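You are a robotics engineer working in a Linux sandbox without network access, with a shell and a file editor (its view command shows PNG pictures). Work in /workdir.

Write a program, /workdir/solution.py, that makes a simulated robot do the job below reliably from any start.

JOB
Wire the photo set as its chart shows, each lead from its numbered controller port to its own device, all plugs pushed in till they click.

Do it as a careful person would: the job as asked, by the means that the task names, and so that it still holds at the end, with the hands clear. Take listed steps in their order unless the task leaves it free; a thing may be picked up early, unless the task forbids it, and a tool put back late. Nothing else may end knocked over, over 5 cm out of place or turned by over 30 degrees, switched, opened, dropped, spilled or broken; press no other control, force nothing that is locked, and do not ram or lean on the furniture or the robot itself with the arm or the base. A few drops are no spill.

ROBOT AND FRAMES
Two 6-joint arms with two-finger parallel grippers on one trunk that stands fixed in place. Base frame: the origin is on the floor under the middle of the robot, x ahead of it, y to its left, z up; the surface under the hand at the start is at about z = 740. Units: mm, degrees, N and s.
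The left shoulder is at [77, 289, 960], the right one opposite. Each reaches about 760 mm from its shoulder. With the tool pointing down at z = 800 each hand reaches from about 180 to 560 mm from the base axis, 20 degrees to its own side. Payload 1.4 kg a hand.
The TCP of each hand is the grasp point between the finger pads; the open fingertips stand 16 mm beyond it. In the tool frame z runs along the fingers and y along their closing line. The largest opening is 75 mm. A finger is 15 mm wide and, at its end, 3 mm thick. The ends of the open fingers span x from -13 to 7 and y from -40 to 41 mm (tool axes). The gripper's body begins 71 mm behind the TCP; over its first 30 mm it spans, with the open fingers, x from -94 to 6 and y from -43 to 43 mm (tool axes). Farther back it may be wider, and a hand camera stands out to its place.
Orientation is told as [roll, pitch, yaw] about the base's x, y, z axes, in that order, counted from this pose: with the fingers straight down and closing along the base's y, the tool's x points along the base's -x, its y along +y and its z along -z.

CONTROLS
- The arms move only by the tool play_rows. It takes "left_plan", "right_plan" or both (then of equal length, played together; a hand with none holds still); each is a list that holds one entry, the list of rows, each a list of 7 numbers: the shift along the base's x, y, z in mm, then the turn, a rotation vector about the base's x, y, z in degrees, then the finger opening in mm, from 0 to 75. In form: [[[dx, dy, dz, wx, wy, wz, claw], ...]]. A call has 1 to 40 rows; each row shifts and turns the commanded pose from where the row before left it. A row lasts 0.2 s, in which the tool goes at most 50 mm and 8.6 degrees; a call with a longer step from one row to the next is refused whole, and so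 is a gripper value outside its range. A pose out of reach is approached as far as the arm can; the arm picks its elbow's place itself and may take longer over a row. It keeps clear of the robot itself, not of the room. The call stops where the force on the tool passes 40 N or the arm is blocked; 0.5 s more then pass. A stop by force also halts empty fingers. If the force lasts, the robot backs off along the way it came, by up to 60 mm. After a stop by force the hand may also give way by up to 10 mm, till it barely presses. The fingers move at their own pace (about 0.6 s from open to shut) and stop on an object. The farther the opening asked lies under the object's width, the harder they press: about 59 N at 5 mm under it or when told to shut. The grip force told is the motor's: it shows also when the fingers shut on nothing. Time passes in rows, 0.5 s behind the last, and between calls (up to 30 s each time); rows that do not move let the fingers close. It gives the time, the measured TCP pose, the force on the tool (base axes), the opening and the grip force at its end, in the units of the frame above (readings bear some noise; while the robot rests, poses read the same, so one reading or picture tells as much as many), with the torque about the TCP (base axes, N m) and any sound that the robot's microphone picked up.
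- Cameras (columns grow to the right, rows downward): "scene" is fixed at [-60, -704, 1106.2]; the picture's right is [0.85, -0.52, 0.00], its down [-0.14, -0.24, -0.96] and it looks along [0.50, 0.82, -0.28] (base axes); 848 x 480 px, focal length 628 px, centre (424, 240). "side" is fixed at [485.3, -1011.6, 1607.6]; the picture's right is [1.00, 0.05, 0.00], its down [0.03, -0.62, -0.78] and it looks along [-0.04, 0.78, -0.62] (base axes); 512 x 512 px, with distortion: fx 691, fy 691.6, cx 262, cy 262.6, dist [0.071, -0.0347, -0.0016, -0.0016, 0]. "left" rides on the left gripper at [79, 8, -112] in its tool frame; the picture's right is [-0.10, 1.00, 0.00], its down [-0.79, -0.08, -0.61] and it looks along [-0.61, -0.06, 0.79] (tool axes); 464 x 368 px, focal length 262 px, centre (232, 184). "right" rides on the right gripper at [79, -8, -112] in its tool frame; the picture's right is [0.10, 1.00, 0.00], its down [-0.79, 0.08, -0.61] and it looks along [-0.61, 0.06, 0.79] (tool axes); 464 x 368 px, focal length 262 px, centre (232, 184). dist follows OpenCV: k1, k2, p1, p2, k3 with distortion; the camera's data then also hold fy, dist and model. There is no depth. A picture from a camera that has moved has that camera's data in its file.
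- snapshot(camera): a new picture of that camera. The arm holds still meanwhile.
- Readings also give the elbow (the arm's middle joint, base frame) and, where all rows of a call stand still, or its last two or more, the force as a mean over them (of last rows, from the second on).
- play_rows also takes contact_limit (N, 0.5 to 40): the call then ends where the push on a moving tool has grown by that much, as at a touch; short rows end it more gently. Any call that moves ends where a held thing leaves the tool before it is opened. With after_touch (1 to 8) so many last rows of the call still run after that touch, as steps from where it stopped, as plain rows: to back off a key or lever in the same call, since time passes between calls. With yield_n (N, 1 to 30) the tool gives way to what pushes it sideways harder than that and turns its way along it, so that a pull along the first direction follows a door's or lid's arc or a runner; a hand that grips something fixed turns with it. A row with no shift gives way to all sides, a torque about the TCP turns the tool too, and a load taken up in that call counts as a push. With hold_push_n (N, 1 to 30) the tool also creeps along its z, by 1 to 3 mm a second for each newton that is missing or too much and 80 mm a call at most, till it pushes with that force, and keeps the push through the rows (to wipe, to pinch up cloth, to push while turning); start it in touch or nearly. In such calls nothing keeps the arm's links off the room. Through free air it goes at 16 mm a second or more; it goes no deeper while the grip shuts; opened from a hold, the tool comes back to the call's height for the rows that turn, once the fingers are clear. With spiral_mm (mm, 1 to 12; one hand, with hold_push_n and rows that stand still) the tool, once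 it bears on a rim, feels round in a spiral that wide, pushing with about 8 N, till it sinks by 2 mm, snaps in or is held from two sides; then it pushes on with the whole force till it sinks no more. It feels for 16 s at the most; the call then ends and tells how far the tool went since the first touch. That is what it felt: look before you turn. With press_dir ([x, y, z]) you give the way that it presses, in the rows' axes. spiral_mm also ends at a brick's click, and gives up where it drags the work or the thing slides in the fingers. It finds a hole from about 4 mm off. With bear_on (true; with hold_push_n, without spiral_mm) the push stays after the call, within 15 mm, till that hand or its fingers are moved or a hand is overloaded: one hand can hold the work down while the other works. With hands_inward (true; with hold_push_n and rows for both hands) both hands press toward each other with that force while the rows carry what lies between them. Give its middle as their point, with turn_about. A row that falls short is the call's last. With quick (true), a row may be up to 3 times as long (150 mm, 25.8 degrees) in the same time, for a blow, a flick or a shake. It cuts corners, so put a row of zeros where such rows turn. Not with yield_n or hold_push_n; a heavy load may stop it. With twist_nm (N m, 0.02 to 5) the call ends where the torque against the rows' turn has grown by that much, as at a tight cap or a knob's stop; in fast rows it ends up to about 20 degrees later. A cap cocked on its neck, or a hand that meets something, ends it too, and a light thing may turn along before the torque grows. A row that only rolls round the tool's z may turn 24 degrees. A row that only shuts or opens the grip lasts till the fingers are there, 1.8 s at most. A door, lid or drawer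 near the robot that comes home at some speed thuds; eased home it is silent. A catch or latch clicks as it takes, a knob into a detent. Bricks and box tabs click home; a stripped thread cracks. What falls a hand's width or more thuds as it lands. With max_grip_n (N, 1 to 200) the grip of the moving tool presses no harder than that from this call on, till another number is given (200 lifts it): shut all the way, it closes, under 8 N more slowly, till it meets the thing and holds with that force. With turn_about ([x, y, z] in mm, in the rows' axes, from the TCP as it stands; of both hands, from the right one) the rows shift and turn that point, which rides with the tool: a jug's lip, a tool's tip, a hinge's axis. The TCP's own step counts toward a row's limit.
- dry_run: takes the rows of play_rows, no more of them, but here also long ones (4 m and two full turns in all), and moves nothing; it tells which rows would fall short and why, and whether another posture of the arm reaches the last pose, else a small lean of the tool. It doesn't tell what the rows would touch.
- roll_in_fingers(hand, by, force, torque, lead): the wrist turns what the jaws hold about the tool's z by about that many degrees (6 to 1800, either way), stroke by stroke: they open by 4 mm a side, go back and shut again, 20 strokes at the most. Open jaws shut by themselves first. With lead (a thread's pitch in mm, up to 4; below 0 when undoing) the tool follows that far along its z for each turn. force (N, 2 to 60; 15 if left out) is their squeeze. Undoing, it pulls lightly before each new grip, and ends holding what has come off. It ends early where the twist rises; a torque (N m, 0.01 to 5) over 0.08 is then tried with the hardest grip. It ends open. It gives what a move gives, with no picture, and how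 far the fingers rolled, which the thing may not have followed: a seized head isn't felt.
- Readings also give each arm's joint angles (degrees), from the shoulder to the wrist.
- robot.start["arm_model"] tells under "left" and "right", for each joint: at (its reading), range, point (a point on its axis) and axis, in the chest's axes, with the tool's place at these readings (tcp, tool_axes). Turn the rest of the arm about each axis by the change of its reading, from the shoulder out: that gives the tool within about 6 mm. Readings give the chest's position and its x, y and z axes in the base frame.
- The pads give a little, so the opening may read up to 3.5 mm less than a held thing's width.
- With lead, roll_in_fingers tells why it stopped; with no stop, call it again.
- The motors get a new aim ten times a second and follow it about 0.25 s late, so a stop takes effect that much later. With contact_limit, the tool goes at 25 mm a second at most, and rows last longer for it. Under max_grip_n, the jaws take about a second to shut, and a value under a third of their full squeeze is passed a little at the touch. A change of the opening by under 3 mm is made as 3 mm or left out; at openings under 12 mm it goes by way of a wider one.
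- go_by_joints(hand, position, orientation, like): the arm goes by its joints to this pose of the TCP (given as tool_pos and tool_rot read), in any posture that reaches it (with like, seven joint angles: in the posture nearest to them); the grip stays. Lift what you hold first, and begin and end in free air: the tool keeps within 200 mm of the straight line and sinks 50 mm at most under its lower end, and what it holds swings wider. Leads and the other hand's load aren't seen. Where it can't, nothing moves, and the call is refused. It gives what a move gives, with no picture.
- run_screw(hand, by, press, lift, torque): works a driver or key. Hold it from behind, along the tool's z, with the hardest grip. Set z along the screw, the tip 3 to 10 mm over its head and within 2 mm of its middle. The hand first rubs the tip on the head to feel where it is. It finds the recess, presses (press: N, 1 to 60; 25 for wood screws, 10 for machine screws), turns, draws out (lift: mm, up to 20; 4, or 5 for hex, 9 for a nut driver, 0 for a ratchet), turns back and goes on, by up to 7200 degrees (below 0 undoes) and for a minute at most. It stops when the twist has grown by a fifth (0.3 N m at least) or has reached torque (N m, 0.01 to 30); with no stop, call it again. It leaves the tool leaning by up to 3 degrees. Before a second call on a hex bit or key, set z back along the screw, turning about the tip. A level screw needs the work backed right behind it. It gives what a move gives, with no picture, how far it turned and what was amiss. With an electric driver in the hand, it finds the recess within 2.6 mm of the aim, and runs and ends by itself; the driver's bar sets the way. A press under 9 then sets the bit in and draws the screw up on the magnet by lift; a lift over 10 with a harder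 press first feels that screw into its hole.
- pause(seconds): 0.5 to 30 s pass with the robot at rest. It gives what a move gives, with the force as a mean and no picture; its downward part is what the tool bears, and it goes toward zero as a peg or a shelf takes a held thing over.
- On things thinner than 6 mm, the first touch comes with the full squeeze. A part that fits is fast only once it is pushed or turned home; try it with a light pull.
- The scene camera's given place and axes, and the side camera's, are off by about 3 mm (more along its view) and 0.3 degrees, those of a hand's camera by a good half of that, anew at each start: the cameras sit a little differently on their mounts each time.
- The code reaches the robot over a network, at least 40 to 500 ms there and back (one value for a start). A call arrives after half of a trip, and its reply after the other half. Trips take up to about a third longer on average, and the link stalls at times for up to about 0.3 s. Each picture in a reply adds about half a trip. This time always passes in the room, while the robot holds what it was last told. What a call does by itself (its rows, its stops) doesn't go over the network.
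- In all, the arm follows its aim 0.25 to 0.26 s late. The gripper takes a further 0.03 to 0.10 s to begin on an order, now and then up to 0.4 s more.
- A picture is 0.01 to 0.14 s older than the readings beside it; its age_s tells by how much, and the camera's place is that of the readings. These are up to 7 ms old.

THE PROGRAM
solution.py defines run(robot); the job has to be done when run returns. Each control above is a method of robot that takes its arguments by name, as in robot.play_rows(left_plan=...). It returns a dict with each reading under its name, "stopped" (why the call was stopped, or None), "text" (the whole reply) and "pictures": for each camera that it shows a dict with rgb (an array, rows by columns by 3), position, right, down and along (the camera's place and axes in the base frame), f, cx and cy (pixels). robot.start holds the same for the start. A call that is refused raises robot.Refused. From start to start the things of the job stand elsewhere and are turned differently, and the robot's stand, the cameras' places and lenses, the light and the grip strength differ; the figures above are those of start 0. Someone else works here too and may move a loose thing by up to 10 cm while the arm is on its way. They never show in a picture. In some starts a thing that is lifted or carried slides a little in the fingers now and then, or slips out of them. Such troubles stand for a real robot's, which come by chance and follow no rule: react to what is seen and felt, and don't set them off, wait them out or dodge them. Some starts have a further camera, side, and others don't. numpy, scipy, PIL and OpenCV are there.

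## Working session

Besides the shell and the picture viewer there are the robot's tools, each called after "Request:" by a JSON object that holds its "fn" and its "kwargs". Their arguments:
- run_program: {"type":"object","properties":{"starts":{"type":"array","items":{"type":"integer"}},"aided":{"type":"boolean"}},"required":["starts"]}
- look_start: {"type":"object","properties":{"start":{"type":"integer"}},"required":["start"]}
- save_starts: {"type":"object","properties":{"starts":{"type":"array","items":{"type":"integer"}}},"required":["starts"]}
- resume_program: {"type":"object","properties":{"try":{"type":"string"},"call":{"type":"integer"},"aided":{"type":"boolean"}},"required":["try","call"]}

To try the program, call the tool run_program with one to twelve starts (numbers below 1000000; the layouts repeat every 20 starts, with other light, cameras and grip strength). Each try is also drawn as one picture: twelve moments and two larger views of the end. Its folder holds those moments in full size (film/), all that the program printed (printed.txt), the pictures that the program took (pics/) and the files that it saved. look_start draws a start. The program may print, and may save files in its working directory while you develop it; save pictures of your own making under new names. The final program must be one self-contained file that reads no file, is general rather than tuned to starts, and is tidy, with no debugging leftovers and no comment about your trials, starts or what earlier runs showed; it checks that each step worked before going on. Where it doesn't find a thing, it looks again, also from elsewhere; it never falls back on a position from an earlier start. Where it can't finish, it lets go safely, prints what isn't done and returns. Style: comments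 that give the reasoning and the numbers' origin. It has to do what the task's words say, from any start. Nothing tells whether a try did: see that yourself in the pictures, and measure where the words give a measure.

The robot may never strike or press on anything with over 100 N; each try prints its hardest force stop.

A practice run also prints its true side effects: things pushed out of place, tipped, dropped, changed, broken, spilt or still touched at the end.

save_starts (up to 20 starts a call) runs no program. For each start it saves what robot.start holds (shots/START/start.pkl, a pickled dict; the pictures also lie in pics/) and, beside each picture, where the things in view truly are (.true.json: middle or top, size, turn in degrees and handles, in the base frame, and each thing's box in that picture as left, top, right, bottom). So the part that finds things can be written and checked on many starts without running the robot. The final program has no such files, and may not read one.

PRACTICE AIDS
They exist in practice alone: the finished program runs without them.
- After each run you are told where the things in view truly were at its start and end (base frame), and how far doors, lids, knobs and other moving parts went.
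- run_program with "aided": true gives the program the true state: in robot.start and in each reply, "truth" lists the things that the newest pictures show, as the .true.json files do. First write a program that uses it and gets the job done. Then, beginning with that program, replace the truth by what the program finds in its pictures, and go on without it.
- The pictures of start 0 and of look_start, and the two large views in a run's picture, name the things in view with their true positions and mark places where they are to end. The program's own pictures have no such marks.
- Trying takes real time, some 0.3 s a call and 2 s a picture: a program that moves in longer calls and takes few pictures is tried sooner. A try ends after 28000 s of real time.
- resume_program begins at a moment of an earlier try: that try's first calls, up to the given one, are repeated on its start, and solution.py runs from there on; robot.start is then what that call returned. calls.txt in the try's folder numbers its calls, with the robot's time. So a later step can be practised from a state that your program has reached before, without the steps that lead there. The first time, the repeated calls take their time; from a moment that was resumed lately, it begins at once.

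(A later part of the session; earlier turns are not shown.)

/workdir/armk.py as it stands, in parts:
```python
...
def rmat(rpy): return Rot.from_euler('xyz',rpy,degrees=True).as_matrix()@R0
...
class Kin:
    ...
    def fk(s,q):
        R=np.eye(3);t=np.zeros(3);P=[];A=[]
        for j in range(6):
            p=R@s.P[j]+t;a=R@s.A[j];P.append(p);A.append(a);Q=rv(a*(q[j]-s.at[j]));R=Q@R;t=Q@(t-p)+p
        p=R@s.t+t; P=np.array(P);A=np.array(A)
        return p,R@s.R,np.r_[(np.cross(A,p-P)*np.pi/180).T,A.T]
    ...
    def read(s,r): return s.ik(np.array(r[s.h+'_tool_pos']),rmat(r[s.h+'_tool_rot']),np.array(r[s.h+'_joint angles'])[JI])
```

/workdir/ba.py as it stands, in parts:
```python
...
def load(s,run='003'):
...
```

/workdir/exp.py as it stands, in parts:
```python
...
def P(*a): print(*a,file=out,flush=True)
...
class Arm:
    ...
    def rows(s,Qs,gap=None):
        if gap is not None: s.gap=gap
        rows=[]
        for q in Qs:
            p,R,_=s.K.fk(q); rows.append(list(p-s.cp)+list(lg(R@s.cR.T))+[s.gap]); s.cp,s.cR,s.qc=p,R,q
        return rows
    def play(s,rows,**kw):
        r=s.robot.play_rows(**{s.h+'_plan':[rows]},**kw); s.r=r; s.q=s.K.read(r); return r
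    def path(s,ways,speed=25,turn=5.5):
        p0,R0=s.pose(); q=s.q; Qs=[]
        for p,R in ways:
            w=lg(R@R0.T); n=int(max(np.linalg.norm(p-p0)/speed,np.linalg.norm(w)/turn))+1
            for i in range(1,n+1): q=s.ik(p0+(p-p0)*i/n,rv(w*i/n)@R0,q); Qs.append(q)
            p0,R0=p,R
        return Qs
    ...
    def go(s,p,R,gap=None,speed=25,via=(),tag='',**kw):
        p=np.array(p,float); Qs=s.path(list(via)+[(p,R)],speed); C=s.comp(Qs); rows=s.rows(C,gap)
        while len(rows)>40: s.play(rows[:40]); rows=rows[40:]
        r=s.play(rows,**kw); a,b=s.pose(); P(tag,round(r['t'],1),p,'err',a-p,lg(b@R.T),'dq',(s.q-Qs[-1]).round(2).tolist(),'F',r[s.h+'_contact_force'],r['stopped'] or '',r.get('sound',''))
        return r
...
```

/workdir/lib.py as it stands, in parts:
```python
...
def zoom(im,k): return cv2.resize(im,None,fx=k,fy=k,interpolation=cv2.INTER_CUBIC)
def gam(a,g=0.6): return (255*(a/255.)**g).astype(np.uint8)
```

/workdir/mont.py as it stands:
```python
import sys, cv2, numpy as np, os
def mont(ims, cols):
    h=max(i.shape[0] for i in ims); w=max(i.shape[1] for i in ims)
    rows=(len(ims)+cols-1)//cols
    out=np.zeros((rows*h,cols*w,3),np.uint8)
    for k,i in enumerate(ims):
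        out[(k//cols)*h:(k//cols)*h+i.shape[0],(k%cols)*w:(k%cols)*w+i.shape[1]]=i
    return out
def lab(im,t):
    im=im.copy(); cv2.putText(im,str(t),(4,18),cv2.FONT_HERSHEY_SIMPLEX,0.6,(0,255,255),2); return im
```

```bash
cd /workdir; grep -v "^left\|^chest" runs/006_start6/out.txt | sed "s/'name': 'green plug', //g; s/'size': \[[^]]*\], //g" | cut -c1-420; cat > show.py <<'E'
import sys,pickle
from lib import *
D=pickle.load(open(f'runs/{sys.argv[1]}/log.pkl','rb')); ims=[]
for i,e in enumerate(D['log']):
    im=e['pic']['rgb'][...,::-1]
    im=im[50:250,132:332][::-1,::-1] if e['cam'] in('left','right') else im[190:390,420:620]
    ims.append(lab(gam(zoom(np.ascontiguousarray(im),2),0.7),i))
cv2.imwrite('view/a.png',mont(ims,4))
E
python3 show.py 006_start6
```

```text
 2.6 [280. 330. 980.] err [-0.   2.3 -1.6] [0.4 0.3 1.2] dq [-0.44, 0.31, 0.1, -0.16, 0.38, 0.73] F [0.4, -0.8, 2.1]  
 6.4 [425.6 -27.4 806.7] err [-0.2 -3.4 -0.9] [-0.4  0.3 -1.3] dq [-0.21, -0.17, 0.41, -0.11, 0.57, 1.01] F [-8.2, -3.8, -0.1]  
 8.2 [425.6 -27.4 771.7] err [-0.7  1.3  1.1] [ 0.2 -0.4  0.3] dq [0.21, -0.34, 0.44, -0.49, 0.05, -0.07] F [1.4, 0.0, 4.3]  
 10.0 [425.6 -27.4 754.7] err [ 0.7 -0.5  1.9] [-0.1  0.  -0. ] dq [-0.08, -0.19, -0.22, 0.48, 0.04, -0.06] F [-6.6, -2.8, 3.9]  
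grip 0 10.9 55.2 [429.3 -25.2 758. ]
[{'centre': [431.0, -12.0, 747.0], 'yaw': -11.0, 'tilt': 91, 'foot_top_z': [741.0, 753.0]}, {'centre': [469.0, -23.0, 746.0], 'yaw': -11.0, 'tilt': 90, 'foot_top_z': [740.0, 751.0]}]
t: 11.1
right_tool_pos: [429.5, -22.4, 759.4]
right_tool_rot: [-1.4, -31.4, 80.6]
right_contact_force: [-1.0, -0.5, 3.1]
right_mean force: [-2.63, -1.28, 2.98]
right_moment: [-0.04, 0.11, 0.01]
right_finger_gap: 10.9
right_grip_force: 55.2
right_joint angles: [32.7, 43.3, 0.0, 99.9, 13.6, 68.3, -43.0]
right_elbow: [229.0, -191.1, 1151.9]
right joints allow a turn about the tool's z of: [170.0, -70.0]
in hand [ 1.3  3.4 13.4] [-85.9   0.2  51.3]
 12.9 [429.3 -25.2 798. ] err [-1.4 -0.6 -4.4] [-0.2  0.2  0.2] dq [0.03, 0.44, 0.31, -0.43, -0.04, -0.19] F [-0.8, -0.3, -4.7]  
[{'centre': [429.0, -14.0, 781.0], 'yaw': -11.0, 'tilt': 90, 'foot_top_z': [775.0, 787.0]}, {'centre': [469.0, -23.0, 746.0], 'yaw': -11.0, 'tilt': 90, 'foot_top_z': [740.0, 751.0]}]
 16.8 [466.9 -70.  800.3] err [ 1.9 -1.5  0.1] [-0.2 -0.3  0.2] dq [-0.19, 0.0, 0.1, -0.42, 0.16, -0.48] F [-7.5, -4.9, 1.1]  
[{'centre': [481.0, -71.0, 790.0], 'yaw': -90.0, 'tilt': 91, 'foot_top_z': [784.0, 796.0]}, {'centre': [469.0, -23.0, 746.0], 'yaw': -11.0, 'tilt': 90, 'foot_top_z': [740.0, 751.0]}]
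 18.6 [481.9 -70.  780.3] err [-0.5 -0.8  1.1] [-0.1 -0.1  0.2] dq [-0.01, -0.34, 0.38, -0.16, 0.05, -0.27] F [-8.8, -3.8, 1.7]  
[{'centre': [494.0, -70.0, 771.0], 'yaw': -90.0, 'tilt': 91, 'foot_top_z': [765.0, 777.0]}, {'centre': [469.0, -23.0, 746.0], 'yaw': -11.0, 'tilt': 90, 'foot_top_z': [740.0, 751.0]}]
 20.5 [502.9 -70.  780.3] err [-0.4 -1.6  1.6] [-0.2 -0.3  0.3] dq [-0.06, -0.52, 0.67, -0.42, 0.14, -0.44] F [-9.9, -5.1, 1.8]  
[{'centre': [515.0, -70.0, 772.0], 'yaw': -90.0, 'tilt': 91, 'foot_top_z': [765.0, 778.0]}, {'centre': [469.0, -23.0, 746.0], 'yaw': -11.0, 'tilt': 90, 'foot_top_z': [740.0, 751.0]}]
t: 39.4
right_tool_pos: [514.7, -70.8, 785.3]
right_tool_rot: [-3.9, -21.0, 4.8]
right_contact_force: [-12.9, -1.9, 6.0]
right_mean force: [-19.42, -4.9, 7.9]
right_moment: [0.05, -0.06, -0.12]
right_finger_gap: 10.9
right_grip_force: 55.1
right_joint angles: [28.8, 55.0, 0.0, 68.4, 38.8, 101.9, 22.8]
right_elbow: [267.1, -186.0, 1111.0]
right joints allow a turn about the tool's z of: [90.0, -140.0]
the right tool went since the first touch: [4.8, 0.0, 1.2]
dict_keys(['stopped', 'text', 't', 'left_tool_pos', 'left_tool_rot', 'left_contact_force', 'left_mean force', 'left_moment', 'left_finger_gap', 'left_grip_force', 'left_joint angles', 'left_elbow', 'right_tool_pos', 'right_tool_rot', 'right_contact_force', 'right_mean force', 'right_moment', 'right_finger_gap', 'right_grip_force', 'right_joint angles', 'right_elbow', "right joints allow a turn about the tool's z of",
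tip [ 4.9 -3.4 -2.1]
[{'centre': [522.0, -71.0, 772.0], 'yaw': -87.0, 'tilt': 86, 'foot_top_z': [764.0, 779.0]}, {'centre': [469.0, -23.0, 746.0], 'yaw': -11.0, 'tilt': 90, 'foot_top_z': [740.0, 751.0]}]
```

View /workdir/view/a.png

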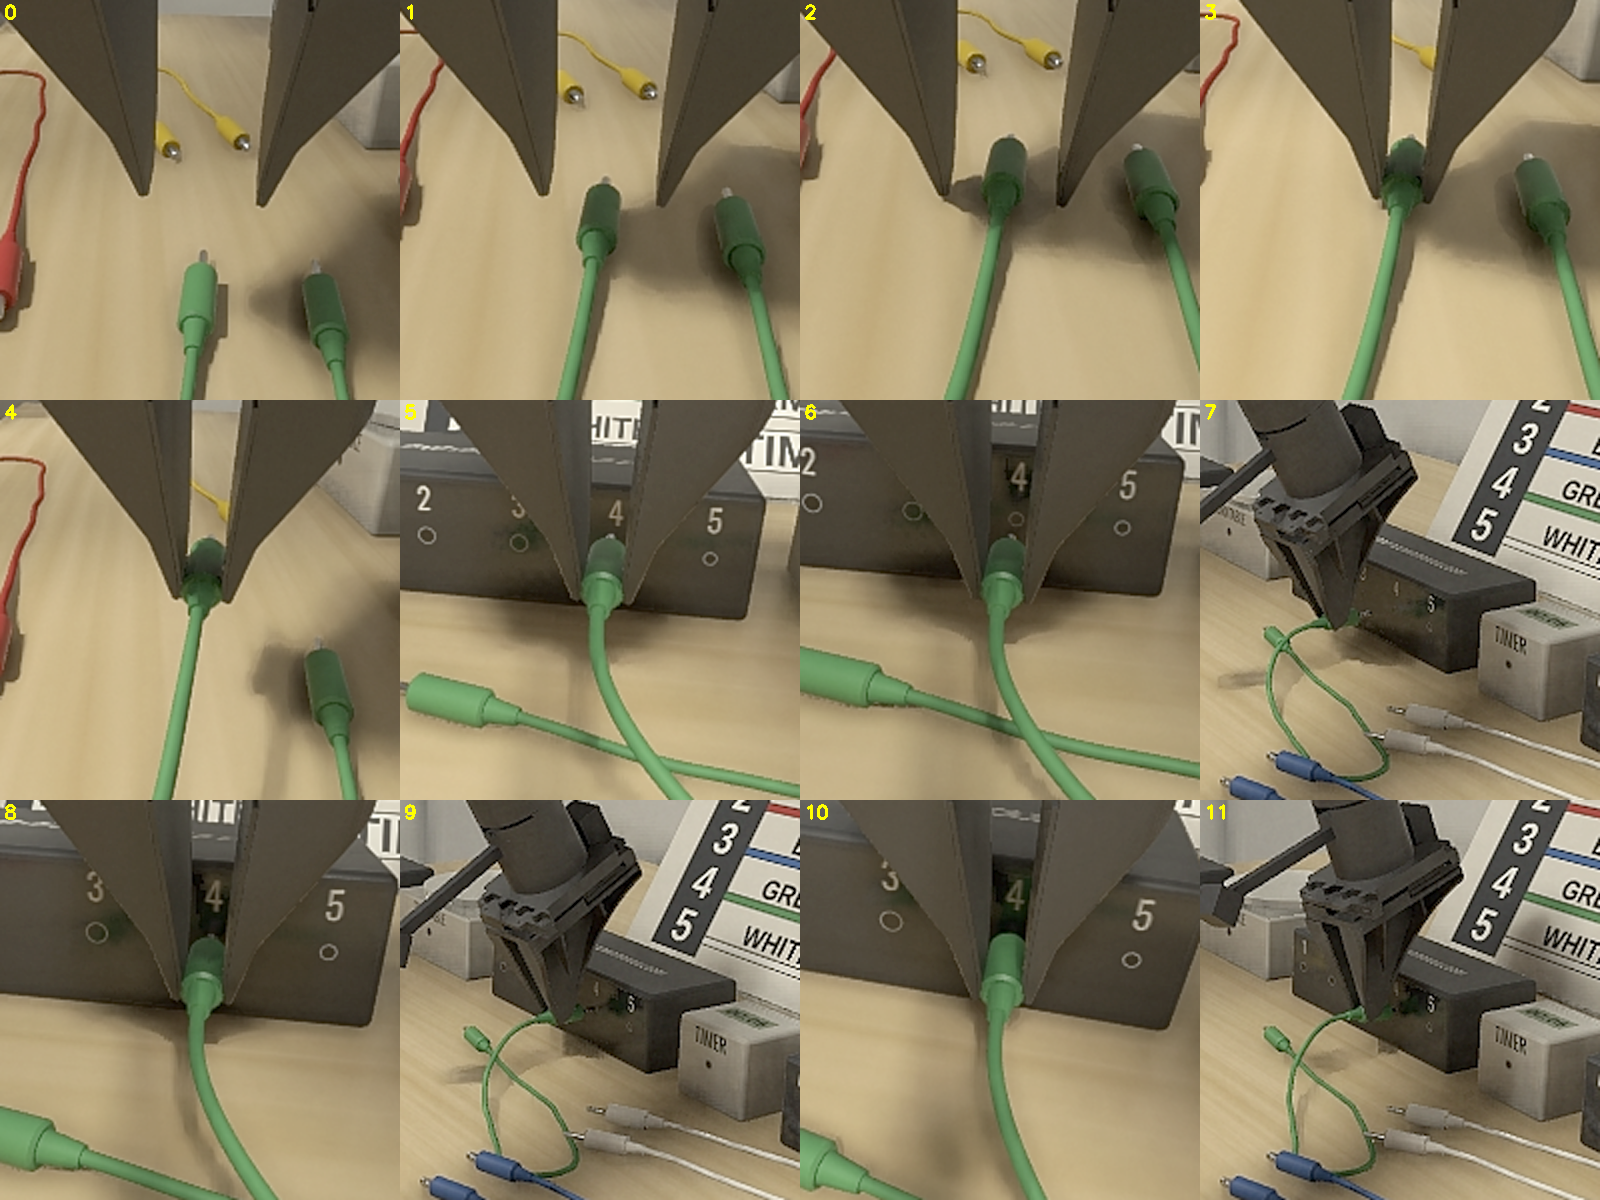

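```bash
cd /workdir; cat > an1.py <<'E'
from armk import *
import pickle
np.set_printoptions(precision=2,suppress=True,linewidth=200)
for s in (6,11):
    D=pickle.load(open(f'runs/005_start{s}/log.pkl','rb')); st=D['start']
    for h in('left','right'):
        K=Kin(st,h); L=D['log']; Q=np.array([e['Q'][h] for e in L]); q=np.array([K.read(e['r']) for e in L])
        W=np.array([np.r_[e['r'][h+'_contact_force'],e['r'][h+'_moment']] for e in L]); e=np.radians(Q-q)
        Js=[np.r_[K.fk(a)[2][:3]*180/np.pi/1000,K.fk(a)[2][3:]] for a in q]
        X=np.c_[e,np.ones(len(e))]; C=np.linalg.lstsq(X,W,rcond=None)[0]
        J=np.mean(Js,0)
        if h=='right' and s==6: print(C.T); print('resid',(X@C-W).std(0)); print('JT C'); print(J.T@C.T); print(J); print(np.linalg.inv(J.T))
E
python3 an1.py
```

```text
[[  35.48 -131.63  192.43   18.79  -15.88  -15.47    1.05]
 [-135.99  -51.39   58.97   -3.74    8.56  -22.43    0.11]
 [  -5.2   117.67   62.71  -17.95    2.09   -7.13   -0.23]
 [  -0.44   -0.59   -0.22    1.83    4.07   -1.96    0.  ]
 [  -2.11   -0.47   -0.23   -4.43    1.81    0.3     0.  ]
 [   0.28    0.26   -0.3    -0.1     2.42    3.5     0.  ]]
resid [1.17 0.67 0.58 0.03 0.03 0.03]
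JT C
[[-53.65  -4.15   0.2   -3.55   7.32  -3.05  -0.07]
 [  1.39 -24.49 -49.43  -0.43   1.26   6.39  -0.05]
 [  3.52  20.76 -94.36  -6.09   4.5   11.25  -0.33]
 [  0.93  23.43 -51.48  -7.24   3.08   6.52  -0.22]
 [ 24.12   4.     0.87   1.03  -7.13   2.65   0.02]
 [ -6.43  -2.8    2.78   0.85   0.27  -5.     0.01]]
[[-0.11 -0.12 -0.36 -0.22  0.05  0.  ]
 [ 0.37 -0.04 -0.12 -0.07 -0.16  0.04]
 [ 0.   -0.36 -0.28 -0.08  0.01 -0.  ]
 [ 0.   -0.32 -0.32 -0.32 -0.83  0.49]
 [ 0.    0.95  0.95  0.95 -0.28 -0.  ]
 [ 1.    0.   -0.   -0.   -0.47 -0.87]]
[[-0.94  3.01 -4.25  1.1  -0.45 -0.84]
 [ 2.77  1.08 -1.61  0.93  1.31  2.47]
 [ 0.   -2.37 -1.58  3.94  0.    0.  ]
 [-0.46 -0.21  0.35 -0.46 -1.05  0.04]
 [-0.16  0.52 -1.12  1.55 -0.36  0.01]
 [-0.12 -0.07  0.12 -0.22 -0.53 -1.  ]]
```

```bash
cd /workdir; cat > solution.py <<'E'
import sys; sys.path.insert(0,'/workdir')
from exp import *
def run(robot):
    ba=pickle.load(open('/workdir/ba6.pkl','rb')); rec=[]
    L=Arm(robot,'left',ba['K']['left']); A=Arm(robot,'right',ba['K']['right'])
    L.go([280,330,980],rmat([0,0,0]))
    kp=np.array([80,80,80,40,20,20.])
    for pt,rpy,d in[([541.5,-90,765],[0,-50,0],[1,0,0]),([541.5,10,765],[0,-50,0],[1,0,0]),([380,-90,740],[0,-35,60],[0,0,-1]),([380,-90,740],[0,-35,0],[0,0,-1])]:
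        R=rmat(rpy); d=np.array(d,float); tip=np.array([-3,0,17.]); p=np.array(pt)-R@tip
        A.go(p-40*d+[0,0,30],R,0); A.go(p,R,speed=5)
        q0=A.q.copy(); J=A.K.fk(q0)[2]; Jv=(J[:3]+np.cross(J[3:].T,R@tip).T*np.pi/180)*180/np.pi/1000
        for F in (6,12,18,24,30,24,18,12,6):
            r=A.play(A.rows([q0+np.degrees(Jv.T@d*F/kp)]*1)+[[0]*6+[0]]*3)
            P(F,'e',A.qc-A.q,'dq',A.q-q0,'F',r['right_mean force'],r['right_moment'],'JtF',Jv.T@d*10,r['stopped'] or '')
            rec.append((A.qc.copy(),A.q.copy(),r['right_mean force'],r['right_moment'],Jv))
        A.go(p-40*d+[0,0,30],R,0)
    pickle.dump(rec,open('rec.pkl','wb'))
E
```

```text
(no output)
```

Request:
{"fn": "run_program", "kwargs": {"starts": [6]}}

```text
start 6: the program crashed; ended at 60 s after 37 calls; force stops 0; side effects: none; picture: runs/007_start6/film.png
truly, at the start (base frame, mm): yellow lead middle [423.0, 210.0, 743.0]; yellow plug middle [423.0, 114.0, 746.0], turned -167.0 degrees; yellow plug middle [464.0, 124.0, 746.0], turned -167.0 degrees; red lead middle [326.0, 140.0, 742.0]; red plug middle [318.0, -5.0, 746.0], turned -175.0 degrees; red plug middle [360.0, -1.0, 746.0], turned -175.0 degrees; blue lead middle [402.0, -349.0, 742.0]; blue plug middle [331.0, -222.0, 746.0], turned 21.0 degrees; blue plug middle [370.0, -207.0, 746.0], turned 21.0 degrees; green lead middle [421.0, -142.0, 742.0]; green plug middle [428.0, -15.0, 746.0], turned -11.0 degrees; green plug middle [469.0, -23.0, 746.0], turned -11.0 degrees; white lead middle [503.0, -282.0, 742.0]; white plug middle [442.0, -209.0, 746.0], turned 34.0 degrees; white plug middle [477.0, -185.0, 746.0], turned 34.0 degrees
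truly, at the end (base frame, mm): yellow lead middle [423.0, 210.0, 743.0]; yellow plug middle [423.0, 114.0, 746.0], turned -167.0 degrees; yellow plug middle [464.0, 124.0, 746.0], turned -167.0 degrees; red lead middle [326.0, 140.0, 742.0]; red plug middle [318.0, -5.0, 746.0], turned -175.0 degrees; red plug middle [360.0, -1.0, 746.0], turned -175.0 degrees; blue lead middle [402.0, -349.0, 742.0]; blue plug middle [331.0, -222.0, 746.0], turned 21.0 degrees; blue plug middle [370.0, -207.0, 746.0], turned 21.0 degrees; green lead middle [421.0, -142.0, 742.0]; green plug middle [428.0, -15.0, 746.0], turned -11.0 degrees; green plug middle [469.0, -23.0, 746.0], turned -11.0 degrees; white lead middle [503.0, -282.0, 742.0]; white plug middle [442.0, -209.0, 746.0], turned 34.0 degrees; white plug middle [477.0, -185.0, 746.0], turned 34.0 degrees; wiring chart middle [815.0, -85.0, 873.0], turned -90.0 degrees
Traceback (most recent call last):
  File "solution.py", line 16, in run
    A.go(p-40*d+[0,0,30],R,0)
    ~~~~^^^^^^^^^^^^^^^^^^^^^
  File "/workdir/exp.py", line 46, in go
    r=s.play(rows,**kw); a,b=s.pose(); P(tag,round(r['t'],1),p,'err',a-p,lg(b@R.T),'dq',(s.q-Qs[-1]).round(2).tolist(),'F',r[s.h+'_contact_force'],r['stopped'] or '',r.get('sound',''))
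  File "/workdir/exp.py", line 30, in play
    r=s.robot.play_rows(**{s.h+'_plan':[rows]},**kw); s.r=r; s.q=s.K.read(r); return r
Refused: row 1 steps farther than a row can; nothing moved
```

```bash
cd /workdir; grep -v "err" runs/007_start6/out.txt | cut -c1-200; python3 -c "
import pickle,numpy as np
np.set_printoptions(precision=1,suppress=True)
R=pickle.load(open('runs/007_start6/rec.pkl','rb'))
e=np.array([np.radians(a[0]-a[1]) for a in R]); t=np.array([-a[4].T@a[2] for a in R])
print([np.polyfit(e[:,j],t[:,j],1).round(2).tolist() for j in range(6)])"
```

```text
6 e [-0.9 -0.6 -1.3 -1.6  0.7  0. ] dq [-0.  -0.1 -0.1  0.1  0.2 -0. ] F [-3.18, 1.63, 0.31] [-0.01, -0.04, -0.06] JtF [-2.1 -1.6 -3.3 -1.7  0.5 -0. ] 
12 e [-1.7 -1.3 -2.6 -3.3  1.6  0. ] dq [-0.1 -0.2 -0.2  0.4  0.2 -0. ] F [-8.55, -0.28, -2.7] [-0.01, -0.11, -0.07] JtF [-2.1 -1.6 -3.3 -1.7  0.5 -0. ] 
18 e [-2.4 -1.9 -3.2 -6.2  2.7 -0. ] dq [-0.4 -0.2 -1.   1.8 -0.  -0. ] F [-11.91, 0.48, -3.61] [-0.06, -0.09, -0.09] JtF [-2.1 -1.6 -3.3 -1.7  0.5 -0. ] 
24 e [-2.9 -2.6 -4.3 -8.5  4.3  0.1] dq [-0.7 -0.2 -1.5  2.6 -0.8 -0.1] F [-16.24, 0.98, -3.32] [-0.02, -0.16, -0.09] JtF [-2.1 -1.6 -3.3 -1.7  0.5 -0. ] 
30 e [ -3.6  -3.2  -5.2 -11.    5.6  -0. ] dq [-1.  -0.3 -2.   3.6 -1.2 -0.1] F [-18.19, 2.17, -5.41] [-0.08, -0.14, -0.08] JtF [-2.1 -1.6 -3.3 -1.7  0.5 -0. ] 
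24 e [-2.7 -2.5 -3.7 -9.6  4.9 -0. ] dq [-0.9 -0.3 -2.   3.7 -1.4 -0. ] F [-14.47, 2.02, -3.45] [-0.05, -0.14, -0.03] JtF [-2.1 -1.6 -3.3 -1.7  0.5 -0. ] 
18 e [-2.  -1.8 -2.3 -8.3  4.  -0.1] dq [-0.8 -0.3 -2.   3.8 -1.3  0. ] F [-6.83, 3.78, -2.53] [-0.08, 0.08, 0.04] JtF [-2.1 -1.6 -3.3 -1.7  0.5 -0. ] 
12 e [-1.1 -1.1 -1.1 -6.5  3.2 -0.1] dq [-0.7 -0.3 -1.8  3.5 -1.4  0. ] F [-1.24, 4.25, -0.14] [-0.03, 0.18, 0.14] JtF [-2.1 -1.6 -3.3 -1.7  0.5 -0. ] 
6 e [-0.4 -0.5  0.1 -4.7  2.2 -0.1] dq [-0.5 -0.2 -1.5  3.2 -1.3  0.1] F [1.12, 2.52, 0.96] [-0.02, 0.2, 0.11] JtF [-2.1 -1.6 -3.3 -1.7  0.5 -0. ] 
6 e [-1.3 -0.4 -1.2 -1.3  1.1 -0. ] dq [-0.1 -0.2  0.1 -0.   0.2  0. ] F [-5.64, -0.89, -0.06] [0.06, -0.12, -0.07] JtF [-3.2 -1.4 -2.6 -1.5  0.7 -0. ] 
12 e [-2.4 -1.  -2.2 -2.8  2.3 -0.1] dq [-0.3 -0.2 -0.1  0.1  0.2  0. ] F [-8.51, 0.33, -1.7] [0.0, -0.16, -0.11] JtF [-3.2 -1.4 -2.6 -1.5  0.7 -0. ] 
18 e [-3.5 -1.6 -2.8 -5.1  4.2 -0.1] dq [-0.6 -0.2 -0.6  1.2 -0.5  0. ] F [-13.8, -0.75, -2.12] [-0.04, -0.16, -0.03] JtF [-3.2 -1.4 -2.6 -1.5  0.7 -0. ] 
24 e [-4.5 -2.1 -3.4 -7.3  6.  -0.3] dq [-0.9 -0.2 -1.2  2.  -1.1  0.2] F [-17.84, -1.11, -2.7] [-0.04, -0.14, -0.08] JtF [-3.2 -1.4 -2.6 -1.5  0.7 -0. ] 
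30 e [-5.5 -2.7 -4.1 -9.3  7.9 -0.3] dq [-1.3 -0.3 -1.6  2.7 -1.8  0.2] F [-20.81, 0.41, -3.35] [-0.04, -0.13, -0.07] JtF [-3.2 -1.4 -2.6 -1.5  0.7 -0. ] 
24 e [-4.3 -2.1 -2.9 -8.3  6.7 -0.4] dq [-1.2 -0.2 -1.7  3.  -1.8  0.3] F [-16.04, 0.99, -2.78] [-0.03, -0.12, -0.05] JtF [-3.2 -1.4 -2.6 -1.5  0.7 -0. ] 
18 e [-3.  -1.6 -1.6 -7.2  5.7 -0.4] dq [-1.  -0.2 -1.8  3.2 -2.   0.3] F [-11.7, 0.58, -1.3] [0.09, -0.07, 0.05] JtF [-3.2 -1.4 -2.6 -1.5  0.7 -0. ] 
12 e [-1.8 -1.  -0.6 -5.7  4.4 -0.3] dq [-0.9 -0.2 -1.7  3.1 -2.   0.3] F [-4.72, 2.07, 0.27] [0.02, 0.18, 0.13] JtF [-3.2 -1.4 -2.6 -1.5  0.7 -0. ] 
6 e [-0.6 -0.4  0.4 -4.4  3.3 -0.3] dq [-0.7 -0.2 -1.6  3.1 -2.1  0.3] F [-0.09, 3.1, 0.97] [-0.02, 0.2, 0.09] JtF [-3.2 -1.4 -2.6 -1.5  0.7 -0. ] 
6 e [ 0.1  1.6  0.9  0.9  0.6 -0. ] dq [-0.1 -0.   0.1 -0.  -0.1  0. ] F [-0.75, -0.65, 9.29] [-0.14, 0.04, -0.11] JtF [0.  3.6 2.4 1.  0.3 0. ] 
12 e [ 0.   3.1  1.8  2.   1.2 -0. ] dq [-0.   0.   0.3 -0.3 -0.   0.1] F [-0.44, -0.8, 14.56] [-0.12, 0.08, -0.01] JtF [0.  3.6 2.4 1.  0.3 0. ] 
18 e [-0.2  4.6  2.2  3.8  1.6 -0.2] dq [ 0.2  0.1  0.8 -1.2  0.1  0.2] F [-2.76, -2.77, 22.45] [-0.1, 0.07, 0.04] JtF [0.  3.6 2.4 1.  0.3 0. ] 
24 e [ 0.   5.7  2.8  5.5  2.7 -0.1] dq [-0.   0.5  1.3 -2.1 -0.4  0.1] F [-3.46, -3.15, 27.48] [-0.1, -0.02, 0.0] JtF [0.  3.6 2.4 1.  0.3 0. ] 
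30 e [0.2 7.  3.3 6.3 3.5 0. ] dq [-0.2  0.7  1.8 -2.1 -0.6  0. ] F [-3.98, -3.03, 31.49] [-0.07, -0.08, -0.01] JtF [0.  3.6 2.4 1.  0.3 0. ] 
24 e [ 0.1  5.9  2.6  5.6  2.9 -0. ] dq [-0.1  0.3  1.5 -2.2 -0.7  0.1] F [-3.34, -3.39, 27.69] [-0.1, -0.02, 0.03] JtF [0.  3.6 2.4 1.  0.3 0. ] 
18 e [ 0.1  4.6  1.6  5.   2.2 -0.2] dq [-0.1  0.1  1.4 -2.4 -0.5  0.2] F [-3.95, -3.71, 22.28] [-0.13, -0.02, 0.0] JtF [0.  3.6 2.4 1.  0.3 0. ] 
12 e [ 0.2  3.1  0.7  3.9  1.8 -0. ] dq [-0.2 -0.   1.4 -2.3 -0.7  0.1] F [-5.65, -3.58, 16.33] [-0.02, -0.12, -0.02] JtF [0.  3.6 2.4 1.  0.3 0. ] 
6 e [ 0.2  1.7 -0.2  2.9  1.2 -0.2] dq [-0.2 -0.1  1.2 -2.1 -0.6  0.2] F [-4.48, -2.34, 7.28] [0.08, -0.08, 0.03] JtF [0.  3.6 2.4 1.  0.3 0. ] Traceback (most recent call last):
  File "<string>", line 4, in <module>
    R=pickle.load(open('runs/007_start6/rec.pkl','rb'))
                  ~~~~^^^^^^^^^^^^^^^^^^^^^^^^^^^^^^^^
FileNotFoundError: [Errno 2] No such file or directory: 'runs/007_start6/rec.pkl'
```

```bash
cd /workdir; ls; wc -l *.py
```

```text
__pycache__
an1.py
an2.py
an3.py
an4.py
armk.py
ba.py
ba11.pkl
ba12.pkl
ba3.pkl
ba6.pkl
cal1.py
edge.py
exp.py
grip6.pkl
kin.py
lib.py
mont.py
pics
runs
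shots
show.py
solution.py
start0
view
   12 an1.py
   16 an2.py
    9 an3.py
   18 an4.py
   24 armk.py
   74 ba.py
   26 cal1.py
  107 edge.py
   53 exp.py
   80 kin.py
   27 lib.py
   10 mont.py
    8 show.py
   17 solution.py
  481 total
```

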